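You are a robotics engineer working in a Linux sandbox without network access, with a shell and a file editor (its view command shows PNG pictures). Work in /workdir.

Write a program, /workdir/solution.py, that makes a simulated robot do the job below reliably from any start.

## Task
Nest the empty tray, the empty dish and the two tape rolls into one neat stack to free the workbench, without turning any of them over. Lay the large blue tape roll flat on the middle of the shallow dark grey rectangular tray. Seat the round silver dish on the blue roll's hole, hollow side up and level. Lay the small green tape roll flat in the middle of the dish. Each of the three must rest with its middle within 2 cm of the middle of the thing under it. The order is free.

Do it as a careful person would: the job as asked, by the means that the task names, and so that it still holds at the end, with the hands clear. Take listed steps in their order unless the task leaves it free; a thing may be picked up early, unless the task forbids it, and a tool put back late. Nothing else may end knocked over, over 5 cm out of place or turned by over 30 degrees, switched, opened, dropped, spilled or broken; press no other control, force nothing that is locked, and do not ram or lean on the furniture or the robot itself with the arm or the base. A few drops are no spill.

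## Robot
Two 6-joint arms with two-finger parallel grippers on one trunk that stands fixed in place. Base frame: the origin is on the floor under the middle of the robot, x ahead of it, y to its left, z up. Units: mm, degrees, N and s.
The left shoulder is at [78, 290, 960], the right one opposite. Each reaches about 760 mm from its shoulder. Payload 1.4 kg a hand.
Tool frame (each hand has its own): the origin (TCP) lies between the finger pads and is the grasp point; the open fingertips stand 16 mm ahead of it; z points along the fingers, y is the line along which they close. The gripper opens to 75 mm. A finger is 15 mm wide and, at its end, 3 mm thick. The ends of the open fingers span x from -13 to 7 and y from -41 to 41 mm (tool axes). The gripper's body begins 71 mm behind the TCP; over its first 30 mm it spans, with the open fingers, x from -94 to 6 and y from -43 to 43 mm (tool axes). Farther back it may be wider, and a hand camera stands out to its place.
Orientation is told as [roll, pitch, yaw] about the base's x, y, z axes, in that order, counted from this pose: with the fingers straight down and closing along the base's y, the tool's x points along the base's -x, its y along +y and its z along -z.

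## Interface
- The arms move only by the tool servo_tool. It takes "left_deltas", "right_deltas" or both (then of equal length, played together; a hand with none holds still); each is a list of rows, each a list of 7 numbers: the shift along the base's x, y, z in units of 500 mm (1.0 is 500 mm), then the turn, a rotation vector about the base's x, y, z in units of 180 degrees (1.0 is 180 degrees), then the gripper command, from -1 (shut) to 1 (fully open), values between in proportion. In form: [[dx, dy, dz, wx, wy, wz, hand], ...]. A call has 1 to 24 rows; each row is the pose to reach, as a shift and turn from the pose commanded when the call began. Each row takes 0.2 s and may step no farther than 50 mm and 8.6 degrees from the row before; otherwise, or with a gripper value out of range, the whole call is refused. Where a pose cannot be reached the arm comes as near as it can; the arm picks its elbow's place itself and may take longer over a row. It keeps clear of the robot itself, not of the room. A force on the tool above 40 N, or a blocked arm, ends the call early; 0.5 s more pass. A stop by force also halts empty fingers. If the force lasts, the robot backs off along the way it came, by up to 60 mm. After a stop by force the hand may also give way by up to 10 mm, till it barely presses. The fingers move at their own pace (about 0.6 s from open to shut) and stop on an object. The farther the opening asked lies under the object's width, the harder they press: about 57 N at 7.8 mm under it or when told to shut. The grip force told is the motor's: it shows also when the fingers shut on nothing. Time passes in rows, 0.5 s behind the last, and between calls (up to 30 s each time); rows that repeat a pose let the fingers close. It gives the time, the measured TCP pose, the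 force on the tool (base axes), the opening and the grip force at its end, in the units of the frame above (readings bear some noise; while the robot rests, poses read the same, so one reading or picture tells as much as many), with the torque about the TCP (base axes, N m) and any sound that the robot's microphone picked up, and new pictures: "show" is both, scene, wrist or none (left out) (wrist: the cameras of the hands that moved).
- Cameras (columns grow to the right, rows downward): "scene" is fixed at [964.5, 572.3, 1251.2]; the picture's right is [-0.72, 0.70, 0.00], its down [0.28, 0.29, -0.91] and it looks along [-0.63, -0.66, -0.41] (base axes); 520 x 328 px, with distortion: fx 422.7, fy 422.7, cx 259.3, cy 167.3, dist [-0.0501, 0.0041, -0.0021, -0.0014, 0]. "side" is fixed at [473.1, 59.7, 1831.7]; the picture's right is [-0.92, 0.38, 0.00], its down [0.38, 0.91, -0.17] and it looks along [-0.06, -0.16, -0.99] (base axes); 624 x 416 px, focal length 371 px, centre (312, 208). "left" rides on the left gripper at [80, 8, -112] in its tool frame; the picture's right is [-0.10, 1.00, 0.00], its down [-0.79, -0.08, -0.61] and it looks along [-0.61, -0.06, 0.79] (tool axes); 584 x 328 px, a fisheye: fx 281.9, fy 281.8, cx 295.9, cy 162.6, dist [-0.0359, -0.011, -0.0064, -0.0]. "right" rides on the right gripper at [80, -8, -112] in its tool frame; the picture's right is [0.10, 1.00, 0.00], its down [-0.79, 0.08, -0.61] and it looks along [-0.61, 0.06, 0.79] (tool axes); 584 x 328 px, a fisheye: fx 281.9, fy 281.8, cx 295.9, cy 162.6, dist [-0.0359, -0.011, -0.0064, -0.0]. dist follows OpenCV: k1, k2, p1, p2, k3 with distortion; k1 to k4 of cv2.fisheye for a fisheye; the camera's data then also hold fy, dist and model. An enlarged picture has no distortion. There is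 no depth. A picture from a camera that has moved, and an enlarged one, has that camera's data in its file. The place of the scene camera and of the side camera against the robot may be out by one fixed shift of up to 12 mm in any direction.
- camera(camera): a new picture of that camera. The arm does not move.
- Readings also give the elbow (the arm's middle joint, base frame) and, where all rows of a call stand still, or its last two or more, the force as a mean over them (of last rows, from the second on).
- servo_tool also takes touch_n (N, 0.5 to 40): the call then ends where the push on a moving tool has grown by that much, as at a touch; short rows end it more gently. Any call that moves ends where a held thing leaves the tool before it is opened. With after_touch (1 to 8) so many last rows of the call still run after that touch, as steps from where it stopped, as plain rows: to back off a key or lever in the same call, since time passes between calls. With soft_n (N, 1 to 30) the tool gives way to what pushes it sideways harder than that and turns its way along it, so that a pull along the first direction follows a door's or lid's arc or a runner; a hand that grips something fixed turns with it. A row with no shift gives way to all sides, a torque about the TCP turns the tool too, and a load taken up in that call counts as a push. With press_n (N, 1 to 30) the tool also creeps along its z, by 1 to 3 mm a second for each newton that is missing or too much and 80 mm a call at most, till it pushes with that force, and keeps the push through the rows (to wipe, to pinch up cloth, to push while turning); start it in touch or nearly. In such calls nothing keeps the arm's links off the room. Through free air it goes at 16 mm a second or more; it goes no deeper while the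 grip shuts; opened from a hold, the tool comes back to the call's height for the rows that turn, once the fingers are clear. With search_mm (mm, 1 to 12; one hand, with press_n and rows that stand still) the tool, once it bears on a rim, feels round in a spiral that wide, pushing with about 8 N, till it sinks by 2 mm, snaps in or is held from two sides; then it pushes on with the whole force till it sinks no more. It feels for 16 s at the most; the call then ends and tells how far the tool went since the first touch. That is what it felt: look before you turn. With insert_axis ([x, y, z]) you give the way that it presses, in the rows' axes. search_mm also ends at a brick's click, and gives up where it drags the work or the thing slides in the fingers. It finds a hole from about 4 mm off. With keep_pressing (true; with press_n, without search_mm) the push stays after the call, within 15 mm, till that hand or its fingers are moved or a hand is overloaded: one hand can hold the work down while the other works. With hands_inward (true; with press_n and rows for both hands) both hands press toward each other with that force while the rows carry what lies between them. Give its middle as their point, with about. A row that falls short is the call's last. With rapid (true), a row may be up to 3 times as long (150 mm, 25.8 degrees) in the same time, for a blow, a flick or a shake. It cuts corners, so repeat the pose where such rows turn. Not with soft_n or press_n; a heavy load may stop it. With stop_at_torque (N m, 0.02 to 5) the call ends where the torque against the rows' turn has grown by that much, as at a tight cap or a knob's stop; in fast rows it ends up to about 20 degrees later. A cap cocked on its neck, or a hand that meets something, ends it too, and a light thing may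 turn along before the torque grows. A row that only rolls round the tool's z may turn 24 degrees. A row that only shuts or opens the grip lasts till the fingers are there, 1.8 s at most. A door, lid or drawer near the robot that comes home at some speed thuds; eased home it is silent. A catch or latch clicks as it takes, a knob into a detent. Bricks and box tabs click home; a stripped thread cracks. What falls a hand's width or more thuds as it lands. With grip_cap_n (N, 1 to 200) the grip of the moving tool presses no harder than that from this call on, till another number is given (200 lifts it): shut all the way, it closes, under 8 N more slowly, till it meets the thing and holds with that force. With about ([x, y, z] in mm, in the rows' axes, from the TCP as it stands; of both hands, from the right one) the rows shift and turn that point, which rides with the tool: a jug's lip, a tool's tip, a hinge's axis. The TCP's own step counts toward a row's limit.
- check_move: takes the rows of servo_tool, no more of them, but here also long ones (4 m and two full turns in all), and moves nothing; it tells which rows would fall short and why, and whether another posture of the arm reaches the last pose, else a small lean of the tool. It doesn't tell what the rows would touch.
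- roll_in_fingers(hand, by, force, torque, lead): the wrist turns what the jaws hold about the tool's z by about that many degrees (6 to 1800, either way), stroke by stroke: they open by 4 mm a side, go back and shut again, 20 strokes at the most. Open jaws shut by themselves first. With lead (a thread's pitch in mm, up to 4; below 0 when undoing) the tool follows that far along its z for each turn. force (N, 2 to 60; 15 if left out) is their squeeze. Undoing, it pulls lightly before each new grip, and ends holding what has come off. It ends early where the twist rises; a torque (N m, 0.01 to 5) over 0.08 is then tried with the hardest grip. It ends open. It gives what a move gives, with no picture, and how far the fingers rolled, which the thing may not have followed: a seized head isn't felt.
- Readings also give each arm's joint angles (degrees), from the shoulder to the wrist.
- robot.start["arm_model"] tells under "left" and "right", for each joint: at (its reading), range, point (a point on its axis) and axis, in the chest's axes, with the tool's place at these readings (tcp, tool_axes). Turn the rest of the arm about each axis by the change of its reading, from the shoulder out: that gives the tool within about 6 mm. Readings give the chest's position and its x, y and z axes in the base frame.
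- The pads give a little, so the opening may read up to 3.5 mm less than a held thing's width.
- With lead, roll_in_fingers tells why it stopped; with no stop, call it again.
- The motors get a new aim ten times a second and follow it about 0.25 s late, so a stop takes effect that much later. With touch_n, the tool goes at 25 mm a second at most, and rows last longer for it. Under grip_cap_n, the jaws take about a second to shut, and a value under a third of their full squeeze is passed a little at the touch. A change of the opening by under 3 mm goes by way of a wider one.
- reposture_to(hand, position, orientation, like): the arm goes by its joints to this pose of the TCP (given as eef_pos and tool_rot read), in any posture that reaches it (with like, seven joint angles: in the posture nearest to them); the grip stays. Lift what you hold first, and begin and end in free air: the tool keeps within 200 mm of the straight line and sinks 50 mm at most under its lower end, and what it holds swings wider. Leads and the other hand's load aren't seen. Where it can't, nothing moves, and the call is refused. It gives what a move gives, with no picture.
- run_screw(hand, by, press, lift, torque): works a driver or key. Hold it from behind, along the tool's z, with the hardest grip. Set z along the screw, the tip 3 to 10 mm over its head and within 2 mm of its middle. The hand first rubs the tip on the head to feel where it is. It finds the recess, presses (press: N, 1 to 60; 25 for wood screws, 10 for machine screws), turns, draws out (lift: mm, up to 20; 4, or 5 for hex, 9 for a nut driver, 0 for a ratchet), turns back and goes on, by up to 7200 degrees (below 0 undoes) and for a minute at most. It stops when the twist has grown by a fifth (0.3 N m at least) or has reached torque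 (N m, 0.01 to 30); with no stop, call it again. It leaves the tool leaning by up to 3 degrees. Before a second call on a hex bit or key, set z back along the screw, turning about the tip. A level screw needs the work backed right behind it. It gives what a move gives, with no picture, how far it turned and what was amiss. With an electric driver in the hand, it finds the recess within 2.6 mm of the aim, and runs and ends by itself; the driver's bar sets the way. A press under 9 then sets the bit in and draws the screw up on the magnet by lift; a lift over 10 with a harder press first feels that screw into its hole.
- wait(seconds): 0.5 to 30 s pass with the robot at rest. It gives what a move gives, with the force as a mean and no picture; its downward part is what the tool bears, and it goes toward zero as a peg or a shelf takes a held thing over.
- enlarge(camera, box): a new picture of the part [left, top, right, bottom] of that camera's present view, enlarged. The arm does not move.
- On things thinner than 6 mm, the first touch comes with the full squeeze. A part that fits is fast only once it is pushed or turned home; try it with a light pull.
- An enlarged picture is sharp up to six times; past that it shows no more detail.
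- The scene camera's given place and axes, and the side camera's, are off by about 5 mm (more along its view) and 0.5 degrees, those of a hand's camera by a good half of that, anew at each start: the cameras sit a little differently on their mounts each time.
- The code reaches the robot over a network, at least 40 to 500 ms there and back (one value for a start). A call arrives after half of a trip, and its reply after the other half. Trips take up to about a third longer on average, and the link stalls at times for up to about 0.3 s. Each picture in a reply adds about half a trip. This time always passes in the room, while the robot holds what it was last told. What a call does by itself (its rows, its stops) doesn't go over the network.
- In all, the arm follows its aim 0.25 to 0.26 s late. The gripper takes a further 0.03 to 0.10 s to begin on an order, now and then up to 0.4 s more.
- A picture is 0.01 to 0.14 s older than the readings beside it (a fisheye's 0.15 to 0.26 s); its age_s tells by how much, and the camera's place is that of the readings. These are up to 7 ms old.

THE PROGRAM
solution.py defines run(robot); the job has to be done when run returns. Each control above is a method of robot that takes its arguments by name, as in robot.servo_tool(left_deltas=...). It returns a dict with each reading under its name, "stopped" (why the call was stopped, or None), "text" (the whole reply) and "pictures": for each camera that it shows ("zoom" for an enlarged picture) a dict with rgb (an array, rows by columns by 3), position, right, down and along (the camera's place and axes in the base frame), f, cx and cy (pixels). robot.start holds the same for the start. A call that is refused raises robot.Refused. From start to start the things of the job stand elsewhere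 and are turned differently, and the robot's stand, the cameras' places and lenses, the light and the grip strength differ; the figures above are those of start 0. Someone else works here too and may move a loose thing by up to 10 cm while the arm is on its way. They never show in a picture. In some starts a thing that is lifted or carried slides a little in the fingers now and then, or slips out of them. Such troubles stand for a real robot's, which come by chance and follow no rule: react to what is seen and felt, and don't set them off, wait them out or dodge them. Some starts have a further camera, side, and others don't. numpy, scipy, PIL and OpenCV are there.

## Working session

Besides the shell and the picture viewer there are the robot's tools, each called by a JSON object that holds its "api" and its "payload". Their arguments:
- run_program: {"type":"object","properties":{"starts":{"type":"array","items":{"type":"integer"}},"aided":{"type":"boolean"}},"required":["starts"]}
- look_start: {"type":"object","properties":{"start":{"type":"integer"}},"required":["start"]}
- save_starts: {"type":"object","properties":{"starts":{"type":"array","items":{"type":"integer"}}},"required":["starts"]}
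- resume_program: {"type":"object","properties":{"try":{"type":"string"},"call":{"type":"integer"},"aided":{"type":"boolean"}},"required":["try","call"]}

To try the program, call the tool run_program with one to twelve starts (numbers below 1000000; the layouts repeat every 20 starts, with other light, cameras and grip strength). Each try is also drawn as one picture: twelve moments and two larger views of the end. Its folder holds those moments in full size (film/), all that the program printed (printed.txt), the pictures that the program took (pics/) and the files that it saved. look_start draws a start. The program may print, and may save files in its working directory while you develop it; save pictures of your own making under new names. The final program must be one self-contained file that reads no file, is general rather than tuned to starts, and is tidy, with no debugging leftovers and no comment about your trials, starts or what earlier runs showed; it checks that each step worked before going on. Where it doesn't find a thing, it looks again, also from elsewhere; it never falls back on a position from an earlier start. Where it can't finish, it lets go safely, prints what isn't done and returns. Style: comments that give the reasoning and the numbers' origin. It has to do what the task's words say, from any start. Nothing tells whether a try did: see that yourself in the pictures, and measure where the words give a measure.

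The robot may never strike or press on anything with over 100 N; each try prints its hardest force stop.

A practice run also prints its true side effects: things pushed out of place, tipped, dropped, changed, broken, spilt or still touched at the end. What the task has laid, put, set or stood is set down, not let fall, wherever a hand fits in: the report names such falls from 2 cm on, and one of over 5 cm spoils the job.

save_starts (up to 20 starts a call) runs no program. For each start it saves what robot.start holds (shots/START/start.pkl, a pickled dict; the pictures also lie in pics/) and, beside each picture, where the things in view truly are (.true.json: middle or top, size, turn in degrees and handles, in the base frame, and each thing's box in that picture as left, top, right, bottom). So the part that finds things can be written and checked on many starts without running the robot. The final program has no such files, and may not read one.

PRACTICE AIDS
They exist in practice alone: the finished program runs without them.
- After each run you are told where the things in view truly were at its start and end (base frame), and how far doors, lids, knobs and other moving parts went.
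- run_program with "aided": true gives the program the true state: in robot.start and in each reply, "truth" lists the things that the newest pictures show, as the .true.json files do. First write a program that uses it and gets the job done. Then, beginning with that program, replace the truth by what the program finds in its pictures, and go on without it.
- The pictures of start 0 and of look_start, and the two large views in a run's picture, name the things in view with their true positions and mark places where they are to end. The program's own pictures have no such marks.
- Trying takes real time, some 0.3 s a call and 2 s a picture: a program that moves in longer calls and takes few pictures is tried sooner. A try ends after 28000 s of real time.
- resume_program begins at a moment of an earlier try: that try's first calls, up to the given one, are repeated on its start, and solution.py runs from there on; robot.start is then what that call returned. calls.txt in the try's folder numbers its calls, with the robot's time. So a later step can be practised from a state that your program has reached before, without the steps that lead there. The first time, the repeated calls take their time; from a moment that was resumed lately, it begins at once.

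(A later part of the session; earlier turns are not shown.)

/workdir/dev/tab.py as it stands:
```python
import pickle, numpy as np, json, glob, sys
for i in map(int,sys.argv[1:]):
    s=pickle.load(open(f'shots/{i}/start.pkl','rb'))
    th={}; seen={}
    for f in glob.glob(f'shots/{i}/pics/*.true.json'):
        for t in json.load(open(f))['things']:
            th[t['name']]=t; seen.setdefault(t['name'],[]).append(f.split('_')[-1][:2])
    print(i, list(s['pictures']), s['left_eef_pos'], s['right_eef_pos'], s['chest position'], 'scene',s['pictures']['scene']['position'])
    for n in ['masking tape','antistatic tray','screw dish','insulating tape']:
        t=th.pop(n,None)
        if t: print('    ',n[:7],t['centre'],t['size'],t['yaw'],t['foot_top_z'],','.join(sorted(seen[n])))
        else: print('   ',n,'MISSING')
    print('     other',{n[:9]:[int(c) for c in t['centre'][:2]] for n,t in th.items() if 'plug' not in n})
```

View /workdir/dev/m_side0.png

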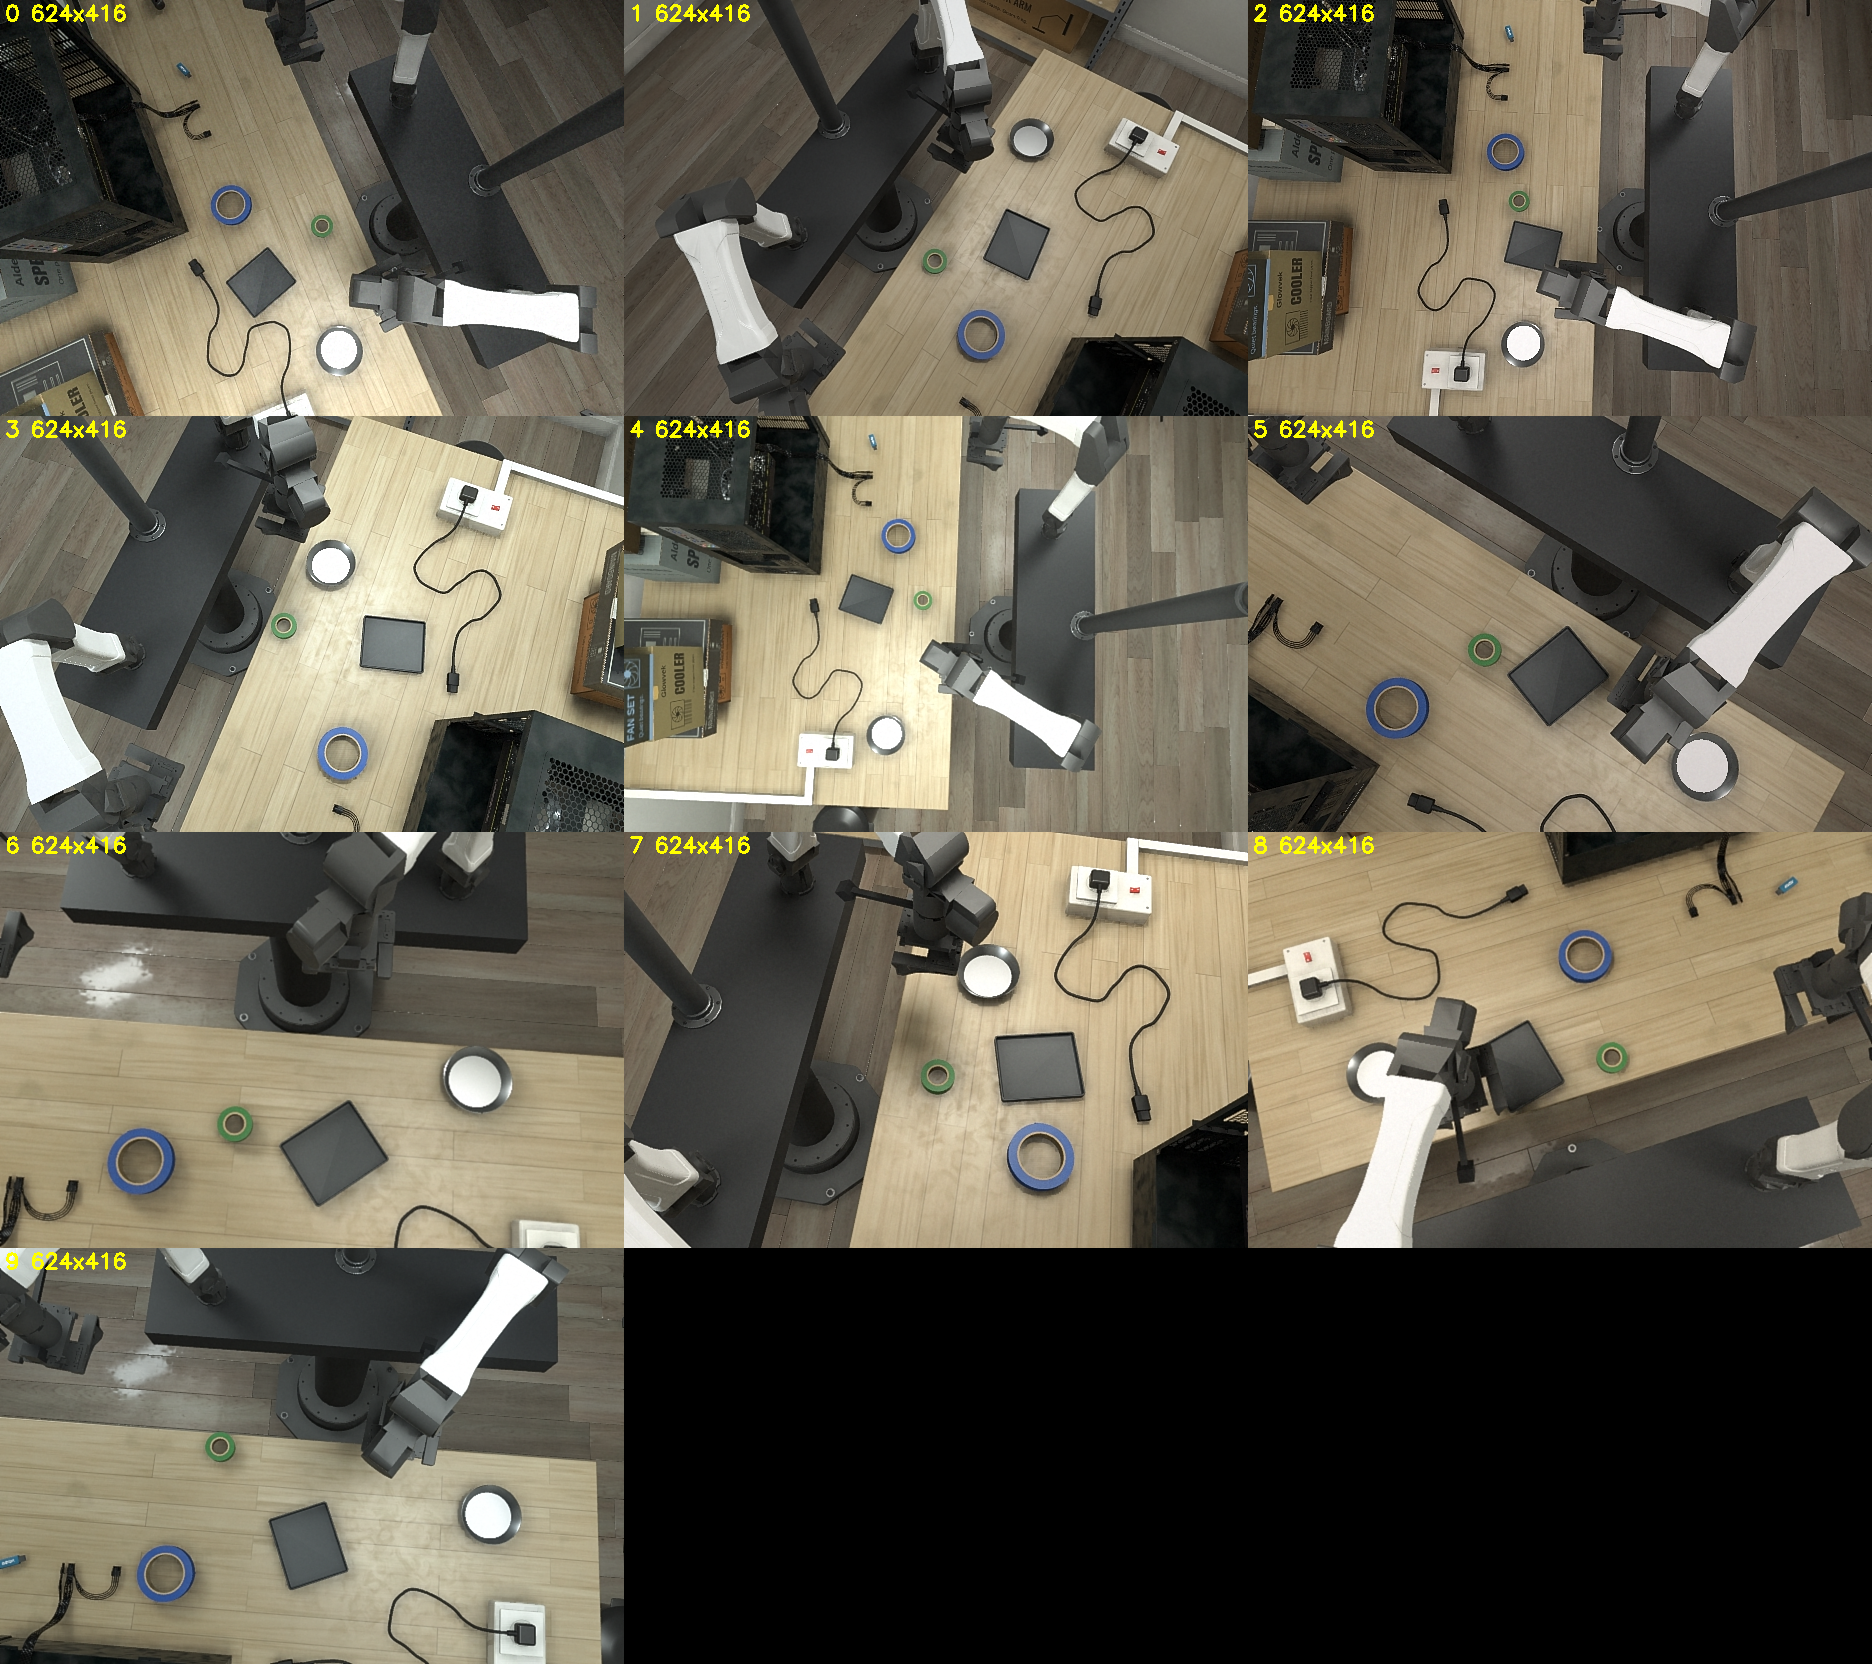

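View /workdir/dev/m_left0.png

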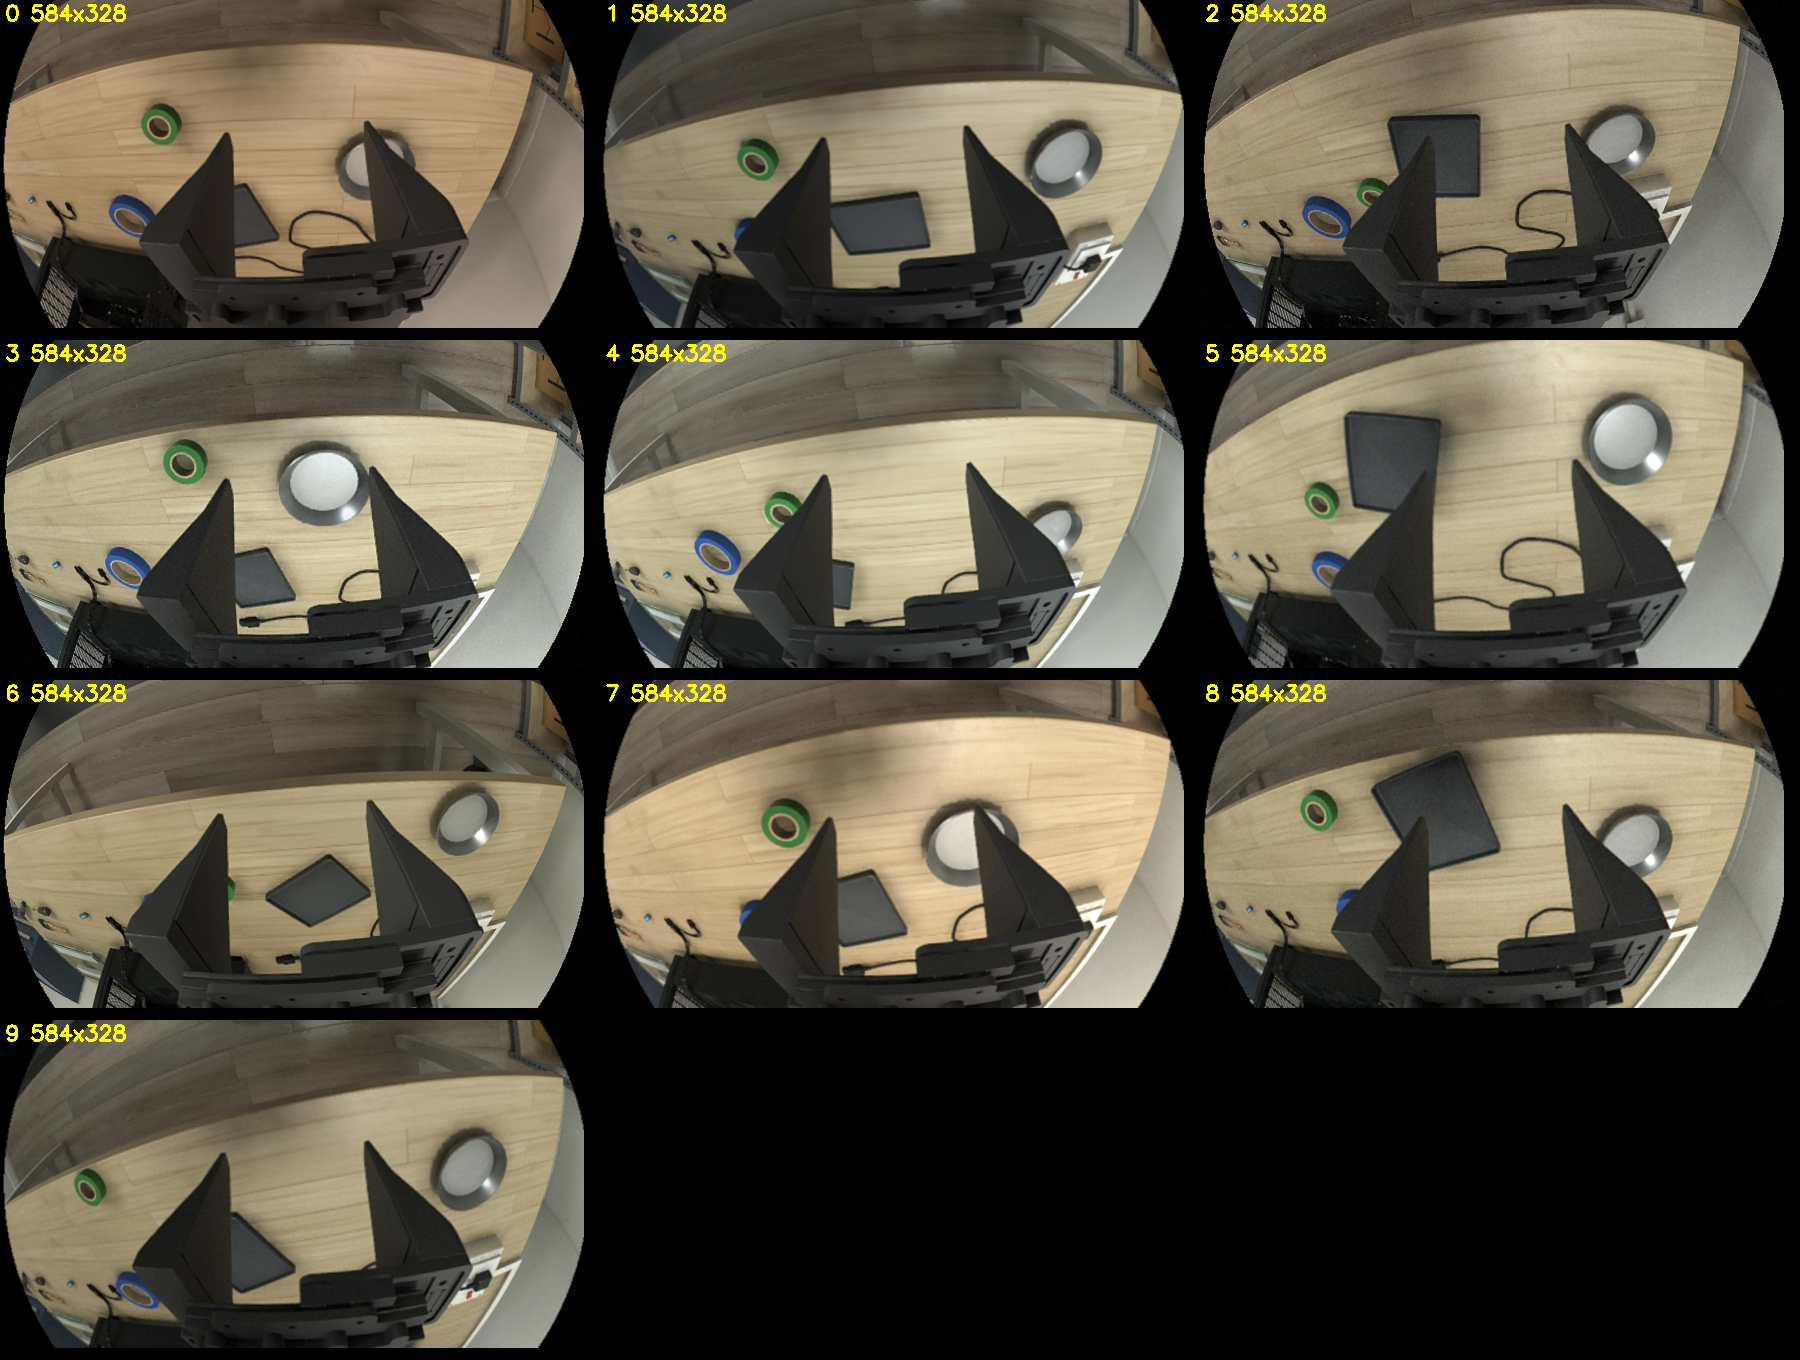

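{"api": "save_starts", "payload": {"starts": [20,21,22,23,24,25,26,27,28,29,30,31,32,33,34,35,36,37,38,39]}}

```text
shots/20: start.pkl, pics/000_scene.true.json, pics/000_right.true.json, pics/000_left.true.json, pics/000_side.true.json
shots/21: start.pkl, pics/000_scene.true.json, pics/000_right.true.json, pics/000_left.true.json, pics/000_side.true.json
shots/22: start.pkl, pics/000_scene.true.json, pics/000_right.true.json, pics/000_left.true.json, pics/000_side.true.json
shots/23: start.pkl, pics/000_scene.true.json, pics/000_right.true.json, pics/000_left.true.json, pics/000_side.true.json
shots/24: start.pkl, pics/000_scene.true.json, pics/000_right.true.json, pics/000_left.true.json, pics/000_side.true.json
shots/25: start.pkl, pics/000_scene.true.json, pics/000_right.true.json, pics/000_left.true.json, pics/000_side.true.json
shots/26: start.pkl, pics/000_scene.true.json, pics/000_right.true.json, pics/000_left.true.json, pics/000_side.true.json
shots/27: start.pkl, pics/000_scene.true.json, pics/000_right.true.json, pics/000_left.true.json, pics/000_side.true.json
shots/28: start.pkl, pics/000_scene.true.json, pics/000_right.true.json, pics/000_left.true.json, pics/000_side.true.json
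shots/29: start.pkl, pics/000_scene.true.json, pics/000_right.true.json, pics/000_left.true.json, pics/000_side.true.json
shots/30: start.pkl, pics/000_scene.true.json, pics/000_right.true.json, pics/000_left.true.json, pics/000_side.true.json
shots/31: start.pkl, pics/000_scene.true.json, pics/000_right.true.json, pics/000_left.true.json, pics/000_side.true.json
shots/32: start.pkl, pics/000_scene.true.json, pics/000_right.true.json, pics/000_left.true.json, pics/000_side.true.json
shots/33: start.pkl, pics/000_scene.true.json, pics/000_right.true.json, pics/000_left.true.json, pics/000_side.true.json
shots/34: start.pkl, pics/000_scene.true.json, pics/000_right.true.json, pics/000_left.true.json, pics/000_side.true.json
shots/35: start.pkl, pics/000_scene.true.json, pics/000_right.true.json, pics/000_left.true.json, pics/000_side.true.json
shots/36: start.pkl, pics/000_scene.true.json, pics/000_right.true.json, pics/000_left.true.json, pics/000_side.true.json
shots/37: start.pkl, pics/000_scene.true.json, pics/000_right.true.json, pics/000_left.true.json, pics/000_side.true.json
shots/38: start.pkl, pics/000_scene.true.json, pics/000_right.true.json, pics/000_left.true.json, pics/000_side.true.json
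shots/39: start.pkl, pics/000_scene.true.json, pics/000_right.true.json, pics/000_left.true.json, pics/000_side.true.json
```

```bash
cd /workdir; python3 dev/tab.py 20 21 22 | cut -c1-170; cat > solution.py <<'E'
import pickle, numpy as np, os
def run(robot):
    s=robot.start
    print(os.getcwd(), [m for m in dir(robot) if not m.startswith('_')])
    print(str(s['truth'])[:600])
    out={'start':s}
    tr=s['truth']
    tr=tr['things'] if isinstance(tr,dict) and 'things' in tr else tr
    for cam in ('scene','side'):
        p=s['pictures'][cam]
        for t in tr:
            if t['name'] in ('masking tape','antistatic tray','screw dish','insulating tape'):
                d=np.array(t['centre'])-p['position']
                z=d@p['along']; u=p['cx']+p['f']*(d@p['right'])/z; v=p['cy']+p['f']*(d@p['down'])/z
                w=p['f']*max(t['size'])*0.75/z
                r=robot.enlarge(camera=cam,box=[int(u-w),int(v-w*0.7),int(u+w),min(int(v+w*0.7),p['rgb'].shape[0])])
                out[cam,t['name']]=r
                print(r['text'][:300], {k:(v if k!='rgb' else v.shape) for k,v in r['pictures']['zoom'].items()})
    r=robot.enlarge(camera='scene',box=[230,0,400,170]); out['hand']=r
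    r=robot.enlarge(camera='left',box=[150,60,450,260]); out['wz']=r
    print(r['text'][:300], {k:(v if k!='rgb' else v.shape) for k,v in r['pictures']['zoom'].items()})
    pickle.dump(out,open('geo.pkl','wb'))
E
```

```text
20 ['scene', 'right', 'left', 'side'] [258.9, 88.2, 1006.9] [261.7, -461.3, 1025.1] [-0.1, 0.1, 960.0] scene [ 722.4  741.2 1180. ]
     masking [616.0, -214.0, 792.0] [112.0, 112.0, 25.0] -88.0 [780.0, 805.0] le,ri,sc,si
     antista [615.0, 18.0, 788.0] [128.0, 152.0, 16.0] 108.0 [780.0, 796.0] le,ri,sc,si
     screw d [487.0, 263.0, 794.0] [124.0, 121.0, 27.0] 53.0 [780.0, 807.0] le,ri,sc,si
     insulat [401.0, -61.0, 789.0] [62.0, 62.0, 19.0] 170.0 [780.0, 799.0] le,ri,sc,si
     other {}
21 ['scene', 'right', 'left', 'side'] [253.8, 98.4, 1014.7] [253.0, -476.7, 1003.2] [0.1, 0.0, 959.7] scene [ 546.1 -850.  1275.4]
     masking [564.0, -246.0, 792.0] [112.0, 112.0, 25.0] -24.0 [780.0, 805.0] le,ri,sc,si
     antista [530.0, -2.0, 788.0] [128.0, 152.0, 16.0] -174.0 [780.0, 796.0] le,ri,sc,si
     screw d [418.0, 284.0, 794.0] [124.0, 121.0, 27.0] -11.0 [780.0, 807.0] le,ri,sc,si
     insulat [375.0, -156.0, 789.0] [62.0, 62.0, 19.0] -130.0 [780.0, 799.0] le,ri,sc,si
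     other {'usb stick': [605, -615]}
22 ['scene', 'right', 'left', 'side'] [346.2, 186.0, 963.1] [284.7, -428.7, 961.0] [-0.0, 0.0, 960.0] scene [ 988.2  767.1 1082.5]
     masking [591.0, -165.0, 792.0] [112.0, 112.0, 25.0] 128.0 [780.0, 805.0] le,ri,sc,si
     antista [490.0, 120.0, 788.0] [128.0, 152.0, 16.0] 79.0 [780.0, 796.0] le,ri,sc,si
     screw d [504.0, 396.0, 794.0] [124.0, 121.0, 27.0] 49.0 [780.0, 807.0] le,ri,sc,si
     insulat [541.0, -15.0, 789.0] [62.0, 62.0, 19.0] -177.0 [780.0, 799.0] le,ri,sc,si
     other {'usb stick': [606, -565], 'mains lea': [711, 257]}
```

{"api": "run_program", "payload": {"starts": [1], "aided": true}}

```text
start 1: the program ran to its end; ended at 2 s after 10 calls; force stops 0; side effects: none; picture: runs/003_start1/film.png
truly, at the start (base frame, mm): masking tape middle [564.0, -246.0, 792.0], turned -24.0 degrees; antistatic tray middle [530.0, -2.0, 788.0], turned -174.0 degrees; screw dish middle [418.0, 284.0, 794.0], turned -11.0 degrees; insulating tape middle [375.0, -156.0, 789.0], turned -130.0 degrees; six-pin plug middle [610.0, -490.0, 785.0], turned -90.0 degrees; spare eight-pin plug middle [608.0, -396.0, 785.0], turned -90.0 degrees; usb stick middle [605.0, -615.0, 784.0], turned -160.0 degrees; spare plug lead middle [641.0, -440.0, 784.0]; spare plug lead middle [646.0, -437.0, 782.0]; spare plug lead middle [648.0, -435.0, 782.0]
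truly, at the end (base frame, mm): masking tape middle [564.0, -246.0, 792.0], turned -24.0 degrees; antistatic tray middle [530.0, -2.0, 788.0], turned -174.0 degrees; screw dish middle [418.0, 284.0, 794.0], turned -11.0 degrees; insulating tape middle [375.0, -156.0, 789.0], turned -130.0 degrees; six-pin plug middle [610.0, -490.0, 785.0], turned -90.0 degrees; spare eight-pin plug middle [608.0, -396.0, 785.0], turned -90.0 degrees; usb stick middle [605.0, -615.0, 784.0], turned -160.0 degrees; spare plug lead middle [641.0, -440.0, 784.0]; spare plug lead middle [646.0, -437.0, 782.0]; spare plug lead middle [648.0, -435.0, 782.0]
, 'f': 2381.5, 'cx': 1087.7, 'cy': -162.4, 'age_s': 0.027, 'rgb': (327, 520, 3)}
3.63 times; it has an f, cx and cy of its own {'position': array([1030.3,  507.2, 1089.2]), 'right': array([-0.6213,  0.7836,  0.    ]), 'down': array([ 0.1606,  0.1273, -0.9788]), 'along': array([-0.767 , -0.6081, -0.205 ]), 'f': 1534.2, 'cx': 442.0, 'cy': -140.8, 'age_s': 0.017, 'rgb': (327, 520, 3)}
3.82 times; it has an f, cx and cy of its own {'position': array([1030.3,  507.2, 1089.2]), 'right': array([-0.6213,  0.7836,  0.    ]), 'down': array([ 0.1606,  0.1273, -0.9788]), 'along': array([-0.767 , -0.6081, -0.205 ]), 'f': 1614.2, 'cx': -243.2, 'cy': -233.0, 'age_s': 0.031, 'rgb': (327, 520, 3)}
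11.24 times; it has an f, cx and cy of its own {'position': array([1030.3,  507.2, 1089.2]), 'right': array([-0.6213,  0.7836,  0.    ]), 'down': array([ 0.1606,  0.1273, -0.9788]), 'along': array([-0.767 , -0.6081, -0.205 ]), 'f': 4749.2, 'cx': 820.3, 'cy': -345.6, 'age_s': 0.021, 'rgb': (327, 520, 3)}
8.49 times; it has an f, cx and cy of its own {'position': array([ 486.8, -313.8, 1774.1]), 'right': array([0.8442, 0.536 , 0.    ]), 'down': array([ 0.5085, -0.801 , -0.316 ]), 'along': array([-0.1694,  0.2667, -0.9488]), 'f': 3303.8, 'cx': -44.6, 'cy': -832.0, 'age_s': 0.026, 'rgb': (416, 624, 3)}
6.82 times; it has an f, cx and cy of its own {'position': array([ 486.8, -313.8, 1774.1]), 'right': array([0.8442, 0.536 , 0.    ]), 'down': array([ 0.5085, -0.801 , -0.316 ]), 'along': array([-0.1694,  0.2667, -0.9488]), 'f': 2653.9, 'cx': -219.9, 'cy': -6.8, 'age_s': 0.039, 'rgb': (416, 624, 3)}
9.04 times; it has an f, cx and cy of its own {'position': array([ 486.8, -313.8, 1774.1]), 'right': array([0.8442, 0.536 , 0.    ]), 'down': array([ 0.5085, -0.801 , -0.316 ]), 'along': array([-0.1694,  0.2667, -0.9488]), 'f': 3519.3, 'cx': -520.0, 'cy': 868.2, 'age_s': 0.03, 'rgb': (416, 624, 3)}
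16.00 times; it has an f, cx and cy of its own {'position': array([ 486.8, -313.8, 1774.1]), 'right': array([0.8442, 0.536 , 0.    ]), 'down': array([ 0.5085, -0.801 , -0.316 ]), 'along': array([-0.1694,  0.2667, -0.9488]), 'f': 6226.5, 'cx': 384.0, 'cy': -584.0, 'age_s': 0.053, 'rgb': (416, 624, 3)}
1.63 times; it has an f, cx and cy of its own {'position': array([ 185.1,   72.9, 1075.5]), 'right': array([ 0.0997,  0.995 , -0.0107]), 'down': array([ 0.7871, -0.0723,  0.6127]), 'along': array([ 0.6088, -0.0695, -0.7903]), 'f': 459.2, 'cx': 281.6, 'cy': 297.5, 'age_s': 0.197, 'rgb': (584, 584, 3)}
```

```bash
cd /workdir; ls -R runs/003_start1 | head -60 | tr '\n' ' '; head -c 1200 runs/003_start1/printed.txt; cat runs/003_start1/calls.txt | head -3; python3 - <<'E'
import pickle,cv2,numpy as np
o=pickle.load(open('runs/003_start1/geo.pkl','rb'))
ims=[]
for k,r in o.items():
    if k=='start': continue
    im=r['pictures']['zoom']['rgb'][:,:,::-1]
    s=min(500/im.shape[1],330/im.shape[0]); im=cv2.resize(im,None,fx=s,fy=s,interpolation=cv2.INTER_AREA)
    c=np.zeros((330,500,3),np.uint8); c[:im.shape[0],:im.shape[1]]=im; ims.append(c)
ims+=[ims[0]*0]*2
cv2.imwrite('dev/a.png',np.vstack([np.hstack(ims[r*3:r*3+3]) for r in range(4)]))
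E
```

```text
runs/003_start1: calls.txt film film.png geo.pkl pics printed.txt solution.py  runs/003_start1/film: 00_0s.png 01_0s.png 02_0s.png 03_0s.png 04_0s.png 05_0s.png 06_2s.png 07_2s.png 08_2s.png 09_2s.png 10_2s.png 11_2s.png  runs/003_start1/pics: 000_left.json 000_left.png 000_right.json 000_right.png 000_scene.json 000_scene.png 000_side.json 000_side.png 001_zoom.json 001_zoom.png 002_zoom.json 002_zoom.png 003_zoom.json 003_zoom.png 004_zoom.json 004_zoom.png 005_zoom.json 005_zoom.png 006_zoom.json 006_zoom.png 007_zoom.json 007_zoom.png 008_zoom.json 008_zoom.png 009_zoom.json 009_zoom.png 010_zoom.json 010_zoom.png /workdir/runs/003_start1 ['Refused', 'start']
[{'name': 'masking tape', 'centre': [564.0, -246.0, 792.0], 'size': [112.0, 112.0, 25.0], 'yaw': -24.0, 'tilt': 0, 'foot_top_z': [780.0, 805.0]}, {'name': 'antistatic tray', 'centre': [530.0, -2.0, 788.0], 'size': [128.0, 152.0, 16.0], 'yaw': -174.0, 'tilt': 0, 'foot_top_z': [780.0, 796.0]}, {'name': 'screw dish', 'centre': [418.0, 284.0, 794.0], 'size': [124.0, 121.0, 27.0], 'yaw': -11.0, 'tilt': 0, 'foot_top_z': [780.0, 807.0]}, {'name': 'insulating tape', 'centre': [375.0, -156.0, 789.0], 'size': [62.0, 62.0, 19.0], 'yaw': -130.0, 'tilt': 0, 'foot_top_z': [780.0, 799.0]}, {'name': 'six-pin 
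5.63 times; it has an f, cx and cy of its own {'position': array([1030.3,  507.2, 1089.2]), 'right': array([-0.6213,  0.7836,  0.    ]), 'down': array([ 0.1606,  0.1273, -0.9788]), 'along': array([-0.767 , -0.6081, -0.205 ]), 'f': 2381.5, 'cx': 1087.7, 'cy': -162.4, 'age_s': 0.027, 'rgb': (327, 520, 3)}
3.63 times; it has an f, cx and cy of its own {'position': array([1030.3,  507.2, 1089.2]), 'right': array([-0.6213,  0.7836,  0.    ]), 'down': array([ 0.1606,  0.1273, -0.9788]), 'along': array([-0.767 , -0.6081, -0.205 ]), 'f': 1534.2, 'cx': 4421 0.1 s enlarge
2 0.3 s enlarge
3 0.5 s enlarge
```

View /workdir/dev/a.png

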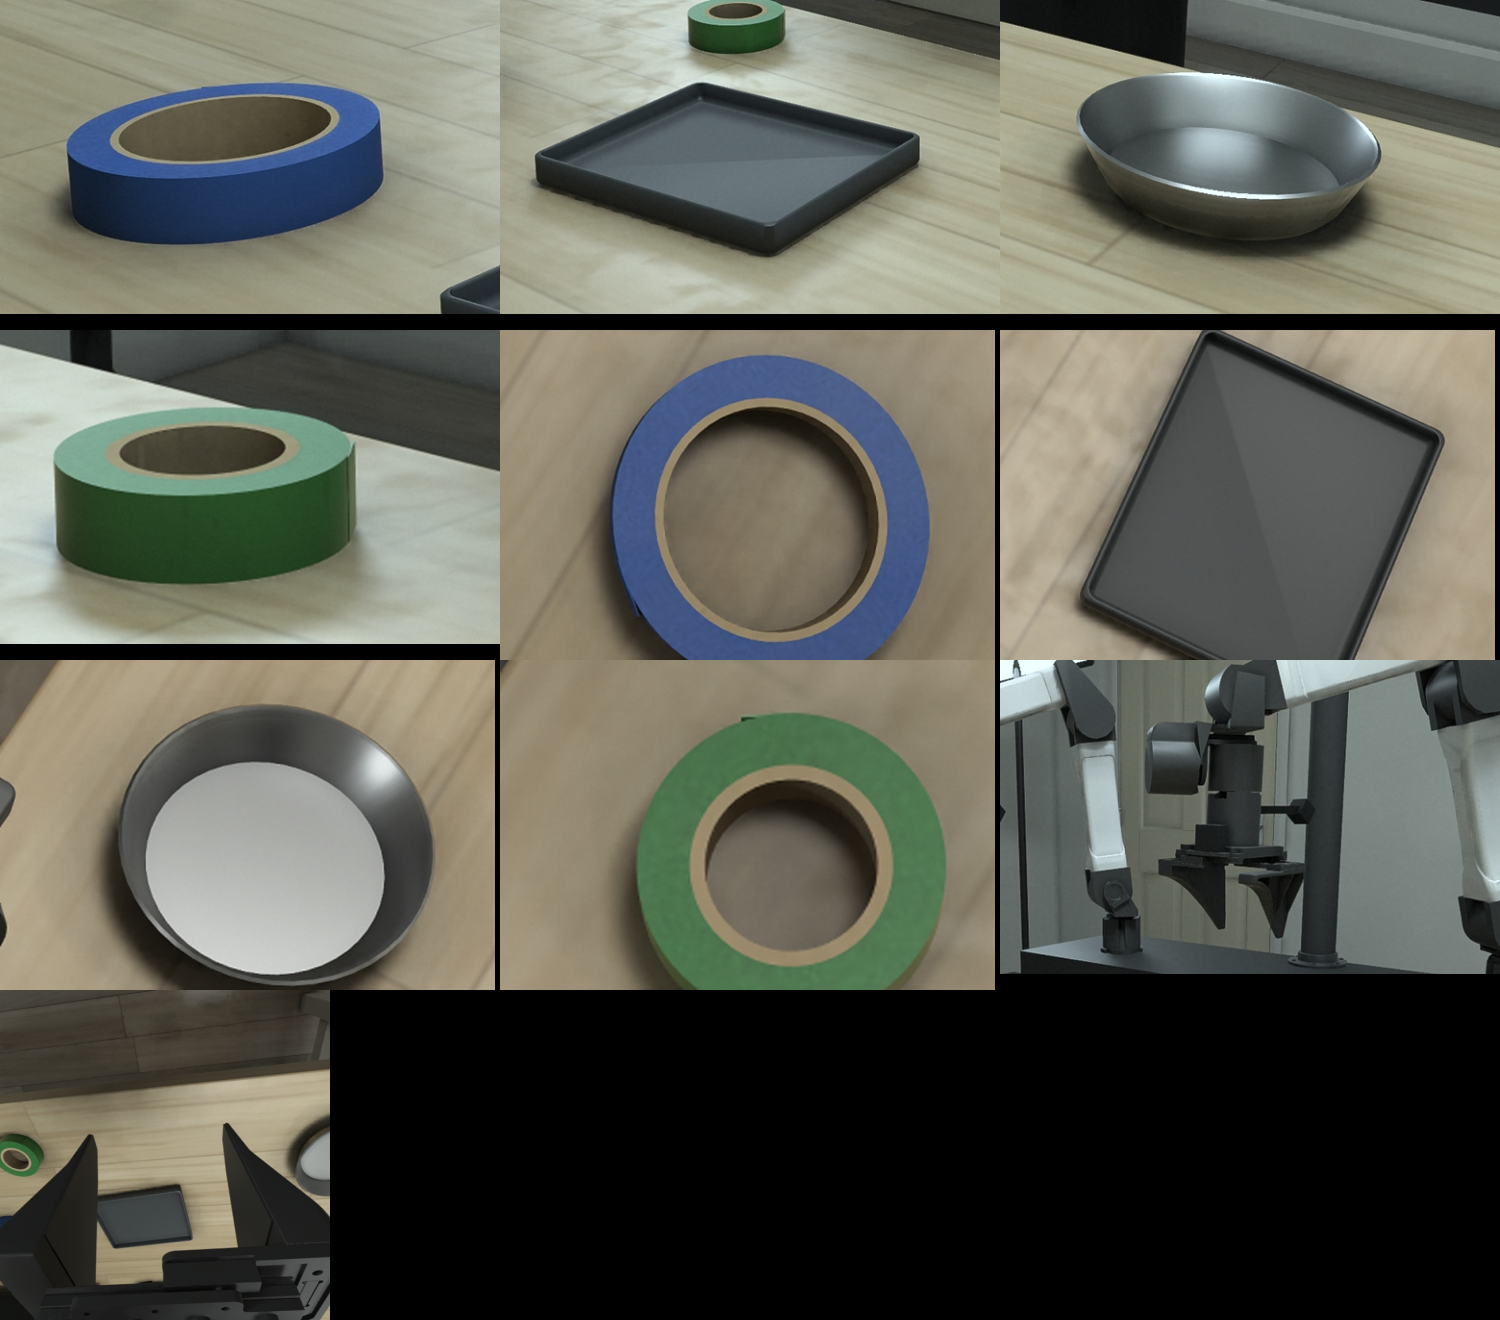

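```bash
cd /workdir; cat > dev/kin.py <<'E'
import pickle, numpy as np
from scipy.spatial.transform import Rotation as Ro
def rot(v): return Ro.from_rotvec(v).as_matrix()
class K:
    def __init__(s,m):
        idx=[i for i,r in enumerate(m['range']) if r[1]>r[0]]
        s.at=np.array(m['at'])[idx]; s.ax=np.array(m['axis'])[idx]; s.pt=np.array(m['point'])[idx]+[0,0,960]; s.rng=np.array(m['range'])[idx]
        s.tcp=np.array(m['tcp'])+[0,0,960]; s.R=np.array(m['tool_axes']).T
    def fk(s,q):
        R=np.eye(3); t=np.zeros(3); A=[];P=[]
        for a,p,d in zip(s.ax,s.pt,np.radians(q-s.at)):
            A.append(R@a);P.append(R@p+t)
            r=rot(a*d); t=t+R@(p-r@p); R=R@r
        return R@s.tcp+t,R@s.R,np.array(A),np.array(P)
if __name__=='__main__':
    np.set_printoptions(precision=2,suppress=True,linewidth=150)
    for i in (0,1,2):
      s=pickle.load(open(f'shots/{i}/start.pkl','rb'))
      for h in ('left','right'):
        k=K(s['arm_model'][h])
        p,R,A,P=k.fk(np.array([0,0,90,90,90,0.]))
        print(h,p,R.ravel()); 
        if i==0: print(np.hstack([A,P]))
E
python3 dev/kin.py
```

```text
left [ 281.    300.02 1043.73] [-1.  0.  0.  0.  1. -0.  0.  0. -1.]
[[   0.      0.     -1.     60.    300.    919.1 ]
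 [   0.      1.      0.     79.96  299.98  960.  ]
 [   0.      1.     -0.     80.04  300.   1223.99]
 [   0.      1.     -0.    325.03  299.99 1284.04]
 [   1.     -0.     -0.    364.47  299.98 1209.98]
 [  -0.      0.      1.    325.    300.   1174.74]]
right [ 281.01 -300.   1043.73] [-1. -0. -0. -0.  1. -0.  0. -0. -1.]
[[   0.      0.      1.     60.   -300.    919.1 ]
 [  -0.      1.      0.     80.03 -299.93  960.  ]
 [  -0.      1.     -0.     79.99 -299.93 1224.04]
 [  -0.      1.     -0.    325.05 -299.97 1284.03]
 [  -1.     -0.     -0.    364.51 -299.94 1210.  ]
 [  -0.     -0.     -1.    324.97 -300.01 1174.72]]
left [ 280.98  299.96 1043.71] [-1.  0. -0.  0.  1.  0.  0.  0. -1.]
right [ 280.99 -299.95 1043.71] [-1.  0.  0.  0.  1. -0. -0. -0. -1.]
left [ 281.01  300.03 1043.7 ] [-1. -0.  0. -0.  1. -0. -0. -0. -1.]
right [ 281.01 -300.01 1043.69] [-1. -0. -0. -0.  1. -0.  0. -0. -1.]
```

```bash
cd /workdir; cat > dev/reach.py <<'E'
import numpy as np
from kin import *
def ik(p,R):
    # base axis at origin, shoulder z=960
    W=p-166.3*R[:,2]-44*R[:,0]
    az=np.arctan2(W[1],W[0]); e=np.array([np.cos(az),np.sin(az),0]); n=np.array([-e[1],e[0],0])
    z=R[:,2]; q5=np.degrees(np.arcsin(z@n)); d=z-(z@n)*n; d/=np.linalg.norm(d)
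    J=W-74*d; r=J@e-20; h=J[2]-960; L=np.hypot(r,h)
    a5=np.cross(d,n)  # outward
    q6=np.degrees(np.arctan2(np.cross(-a5,R[:,0])@z,-a5@R[:,0]))
    pitch=np.degrees(np.arctan2(d@e,-d[2]))
    c=np.clip((L*L+252.2**2-264**2)/(2*L*252.2),-1,1)
    fore=np.degrees(np.arctan2(h,r)-np.arccos(c))-13.76
    q4=90-(pitch-fore)
    return L,q4,q5,q6
def Rt(yaw,th,roll=0):
    R0=np.diag([-1.,1,-1])
    return rot([0,0,np.radians(yaw)])@rot([np.radians(roll),0,0])@rot([0,-np.radians(th),0])@R0
if __name__=='__main__':
  for off in (47,0):
    print('offset',off)
    for th in (-60,-50,-40,-30,-20,0,10,20,30,35,40,45,50,55):
        row=[]
        for yaw in range(0,181,15):
            R=Rt(yaw,th); best=0
            for D in range(400,800,2):
                p=np.array([D,0,805.])+off*R[:,1]
                L,q4,q5,q6=ik(p,R)
                if L<510 and abs(q4)<86 and abs(q5)<84 and abs(q6)<115: best=D
            row.append(best)
        print(th,row,'cam h',round(112*np.cos(np.radians(th))-80*np.sin(np.radians(th))))
E
cd dev; python3 reach.py
```

```text
offset 47
-60 [0, 0, 0, 0, 0, 0, 492, 592, 520, 0, 0, 0, 0] cam h 125
-50 [0, 0, 0, 0, 0, 430, 526, 596, 588, 0, 0, 0, 0] cam h 133
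-40 [0, 0, 0, 0, 402, 472, 540, 598, 648, 0, 0, 0, 0] cam h 137
-30 [0, 0, 0, 402, 448, 502, 550, 596, 638, 0, 0, 0, 0] cam h 137
-20 [0, 0, 420, 450, 486, 522, 558, 592, 622, 0, 0, 0, 0] cam h 133
0 [476, 488, 504, 520, 536, 552, 566, 578, 0, 0, 0, 0, 0] cam h 112
10 [518, 530, 542, 552, 560, 566, 568, 566, 0, 0, 0, 0, 0] cam h 96
20 [560, 572, 580, 584, 584, 578, 566, 554, 0, 0, 0, 0, 0] cam h 78
30 [604, 614, 618, 616, 604, 586, 564, 534, 0, 0, 0, 0, 0] cam h 57
35 [624, 636, 638, 632, 616, 590, 560, 0, 0, 0, 0, 0, 0] cam h 46
40 [644, 654, 656, 646, 626, 594, 556, 0, 0, 0, 0, 0, 0] cam h 34
45 [664, 674, 674, 660, 636, 596, 552, 0, 0, 0, 0, 0, 0] cam h 23
50 [682, 692, 690, 676, 644, 600, 546, 0, 0, 0, 0, 0, 0] cam h 11
55 [698, 708, 706, 688, 654, 600, 532, 0, 0, 0, 0, 0, 0] cam h -1
offset 0
-60 [0, 0, 0, 0, 0, 0, 446, 540, 556, 0, 0, 0, 0] cam h 125
-50 [0, 0, 0, 0, 0, 0, 478, 544, 612, 0, 0, 0, 0] cam h 133
-40 [0, 0, 0, 0, 0, 434, 492, 548, 604, 0, 0, 0, 0] cam h 137
-30 [0, 0, 0, 0, 416, 462, 504, 548, 592, 0, 0, 0, 0] cam h 137
-20 [0, 0, 404, 424, 452, 480, 512, 544, 578, 0, 0, 0, 0] cam h 133
0 [478, 480, 484, 490, 498, 508, 520, 532, 456, 0, 0, 0, 0] cam h 112
10 [520, 520, 520, 520, 520, 520, 522, 522, 0, 0, 0, 0, 0] cam h 96
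20 [562, 562, 558, 550, 542, 530, 520, 510, 0, 0, 0, 0, 0] cam h 78
30 [606, 602, 594, 580, 562, 540, 516, 492, 0, 0, 0, 0, 0] cam h 57
35 [626, 622, 612, 594, 572, 542, 514, 0, 0, 0, 0, 0, 0] cam h 46
40 [646, 642, 630, 610, 580, 546, 510, 0, 0, 0, 0, 0, 0] cam h 34
45 [666, 662, 646, 624, 590, 548, 504, 0, 0, 0, 0, 0, 0] cam h 23
50 [684, 678, 662, 636, 598, 550, 498, 0, 0, 0, 0, 0, 0] cam h 11
55 [700, 694, 678, 650, 608, 550, 484, 0, 0, 0, 0, 0, 0] cam h -1
```

```bash
cd /workdir; cat > dev/rec.py <<'E'
# development only: records every reply
import pickle, time
class Rec:
    def __init__(s, robot):
        s._r=robot; s.start=robot.start; s.Refused=robot.Refused; s.log=[('start',{},robot.start)]
    def __getattr__(s,n):
        f=getattr(s._r,n)
        def g(**k):
            r=f(**k); s.log.append((n,k,r)); return r
        return g
    def save(s): pickle.dump(s.log,open('log.pkl','wb'))
E
cat > dev/mot.py <<'E'
import numpy as np
from scipy.spatial.transform import Rotation
DOWN = np.diag([-1.0, 1.0, -1.0]); UP=np.array([0,0,1.])
def turn(v): return Rotation.from_rotvec(v, degrees=True).as_matrix()
def turn_of(R): return Rotation.from_matrix(R).as_rotvec(degrees=True)
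def axes(yaw,tilt,lean=0): return turn([0,0,yaw])@turn([lean,0,0])@turn([0,-tilt,0])@DOWN
def split(R):
    x,y,z,w=Rotation.from_matrix(R@DOWN).as_quat(canonical=True)
    yaw=2*np.degrees(np.arctan2(z,w))
    return np.r_[turn_of(turn([0,0,-yaw])@R@DOWN)[:2],yaw]
def join(a): return turn([0,0,a[2]])@turn([a[0],a[1],0])@DOWN
class Arm:
    def __init__(s,robot,side):
        s.robot=robot; s.side=side; s.read(robot.start); s.grip=75; s.base=np.array([60,300 if side=='left' else -300,0.])
    def read(s,r):
        s.r=r; s.p=np.array(r[s.side+'_eef_pos']); s.R=Rotation.from_euler('xyz',r[s.side+'_tool_rot'],degrees=True).as_matrix()@DOWN
    def go(s,p,R,grip=None,step=40,hold=0,**k):
        if grip is not None: s.grip=grip
        a,b=split(s.R),split(R); p0,R0=s.p,s.R
        n=int(max(np.linalg.norm(p-p0)/step,np.linalg.norm(a-b)/8))+1
        poses=[(p0+(p-p0)*t,join(a+(b-a)*t)) for t in np.arange(1,n+1)/n]
        poses+=poses[-1:]*hold
        while poses:
            part,poses=poses[:20],poses[20:]
            rows=[[*((q-p0)/500),*(turn_of(Q@R0.T)/180),s.grip/37.5-1] for q,Q in part]
            s.read(s.robot.servo_tool(**{s.side+'_deltas':np.array(rows).tolist()},**(k if not poses else {})))
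            p0,R0=part[-1]
        print(s.side,'t',s.r['t'],'err',(s.p-p).round(1),turn_of(s.R@R.T).round(1),'F',s.r[s.side+'_wrist_force'],s.r['stopped'])
        return s.r
E
cat > solution.py <<'E'
import sys; sys.path.insert(0,'/workdir/dev')
from rec import Rec
from mot import *
def run(robot):
    robot=Rec(robot)
    try: job(robot)
    finally: robot.save()
def job(robot):
    T={t['name']:np.array(t['centre']) for t in robot.start['truth']}
    L,Rr=Arm(robot,'left'),Arm(robot,'right')
    def az(a,c): return np.degrees(np.arctan2(*(c-a.base)[1::-1]))
    def look(a,p,R,**k):
        a.go(p,R,**k); a.go(p,R); a.go(p,R,show='wrist')
    L.go(np.array([260,350,1000.]),axes(0,0))
    c=T['masking tape']
    for yaw,tilt,h in ((30,30,100),(30,30,50),(-30,40,60),(90,0,60)):
        R=axes(az(Rr,c)+yaw,tilt); look(Rr,c+47*np.sign(yaw)*R[:,1]+[0,0,h+10],R)
    c=T['insulating tape']
    for yaw,tilt,h in ((0,0,60),(0,30,60)):
        R=axes(az(Rr,c)+yaw,tilt); look(Rr,c+[0,0,h+10],R)
    Rr.go(np.array([260,-350,1000.]),axes(0,0))
    c=T['screw dish']
    for yaw,tilt,h in ((60,0,90),(60,0,45),(0,0,60)):
        R=axes(az(L,c)+yaw,tilt,-30); look(L,c+55*turn([0,0,az(L,c)+yaw])[:,1]+[0,0,h+10],R,grip=75 if h>80 else 24)
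    c=T['antistatic tray']; u=(c-L.base)*[1,1,0]; u/=np.linalg.norm(u)
    R=axes(az(L,c),35)
    look(L,c-30*u+[0,0,110],R,grip=75)
    look(L,c-30*u+[0,0,60],R,grip=0)
    L.go(c-30*u+[0,0,0],R,step=5,touch_n=4,show='wrist'); print(L.r['text'])
    L.go(L.p-110*u+[0,0,4],R,step=10,show='wrist'); print(L.r['text'])
    L.go(L.p+[0,0,80],R,step=20,show='both')
    print(robot.check_move(left_deltas=[[0.5,0,0,0,0,0,1]]))
E
```

```text
(no output)
```

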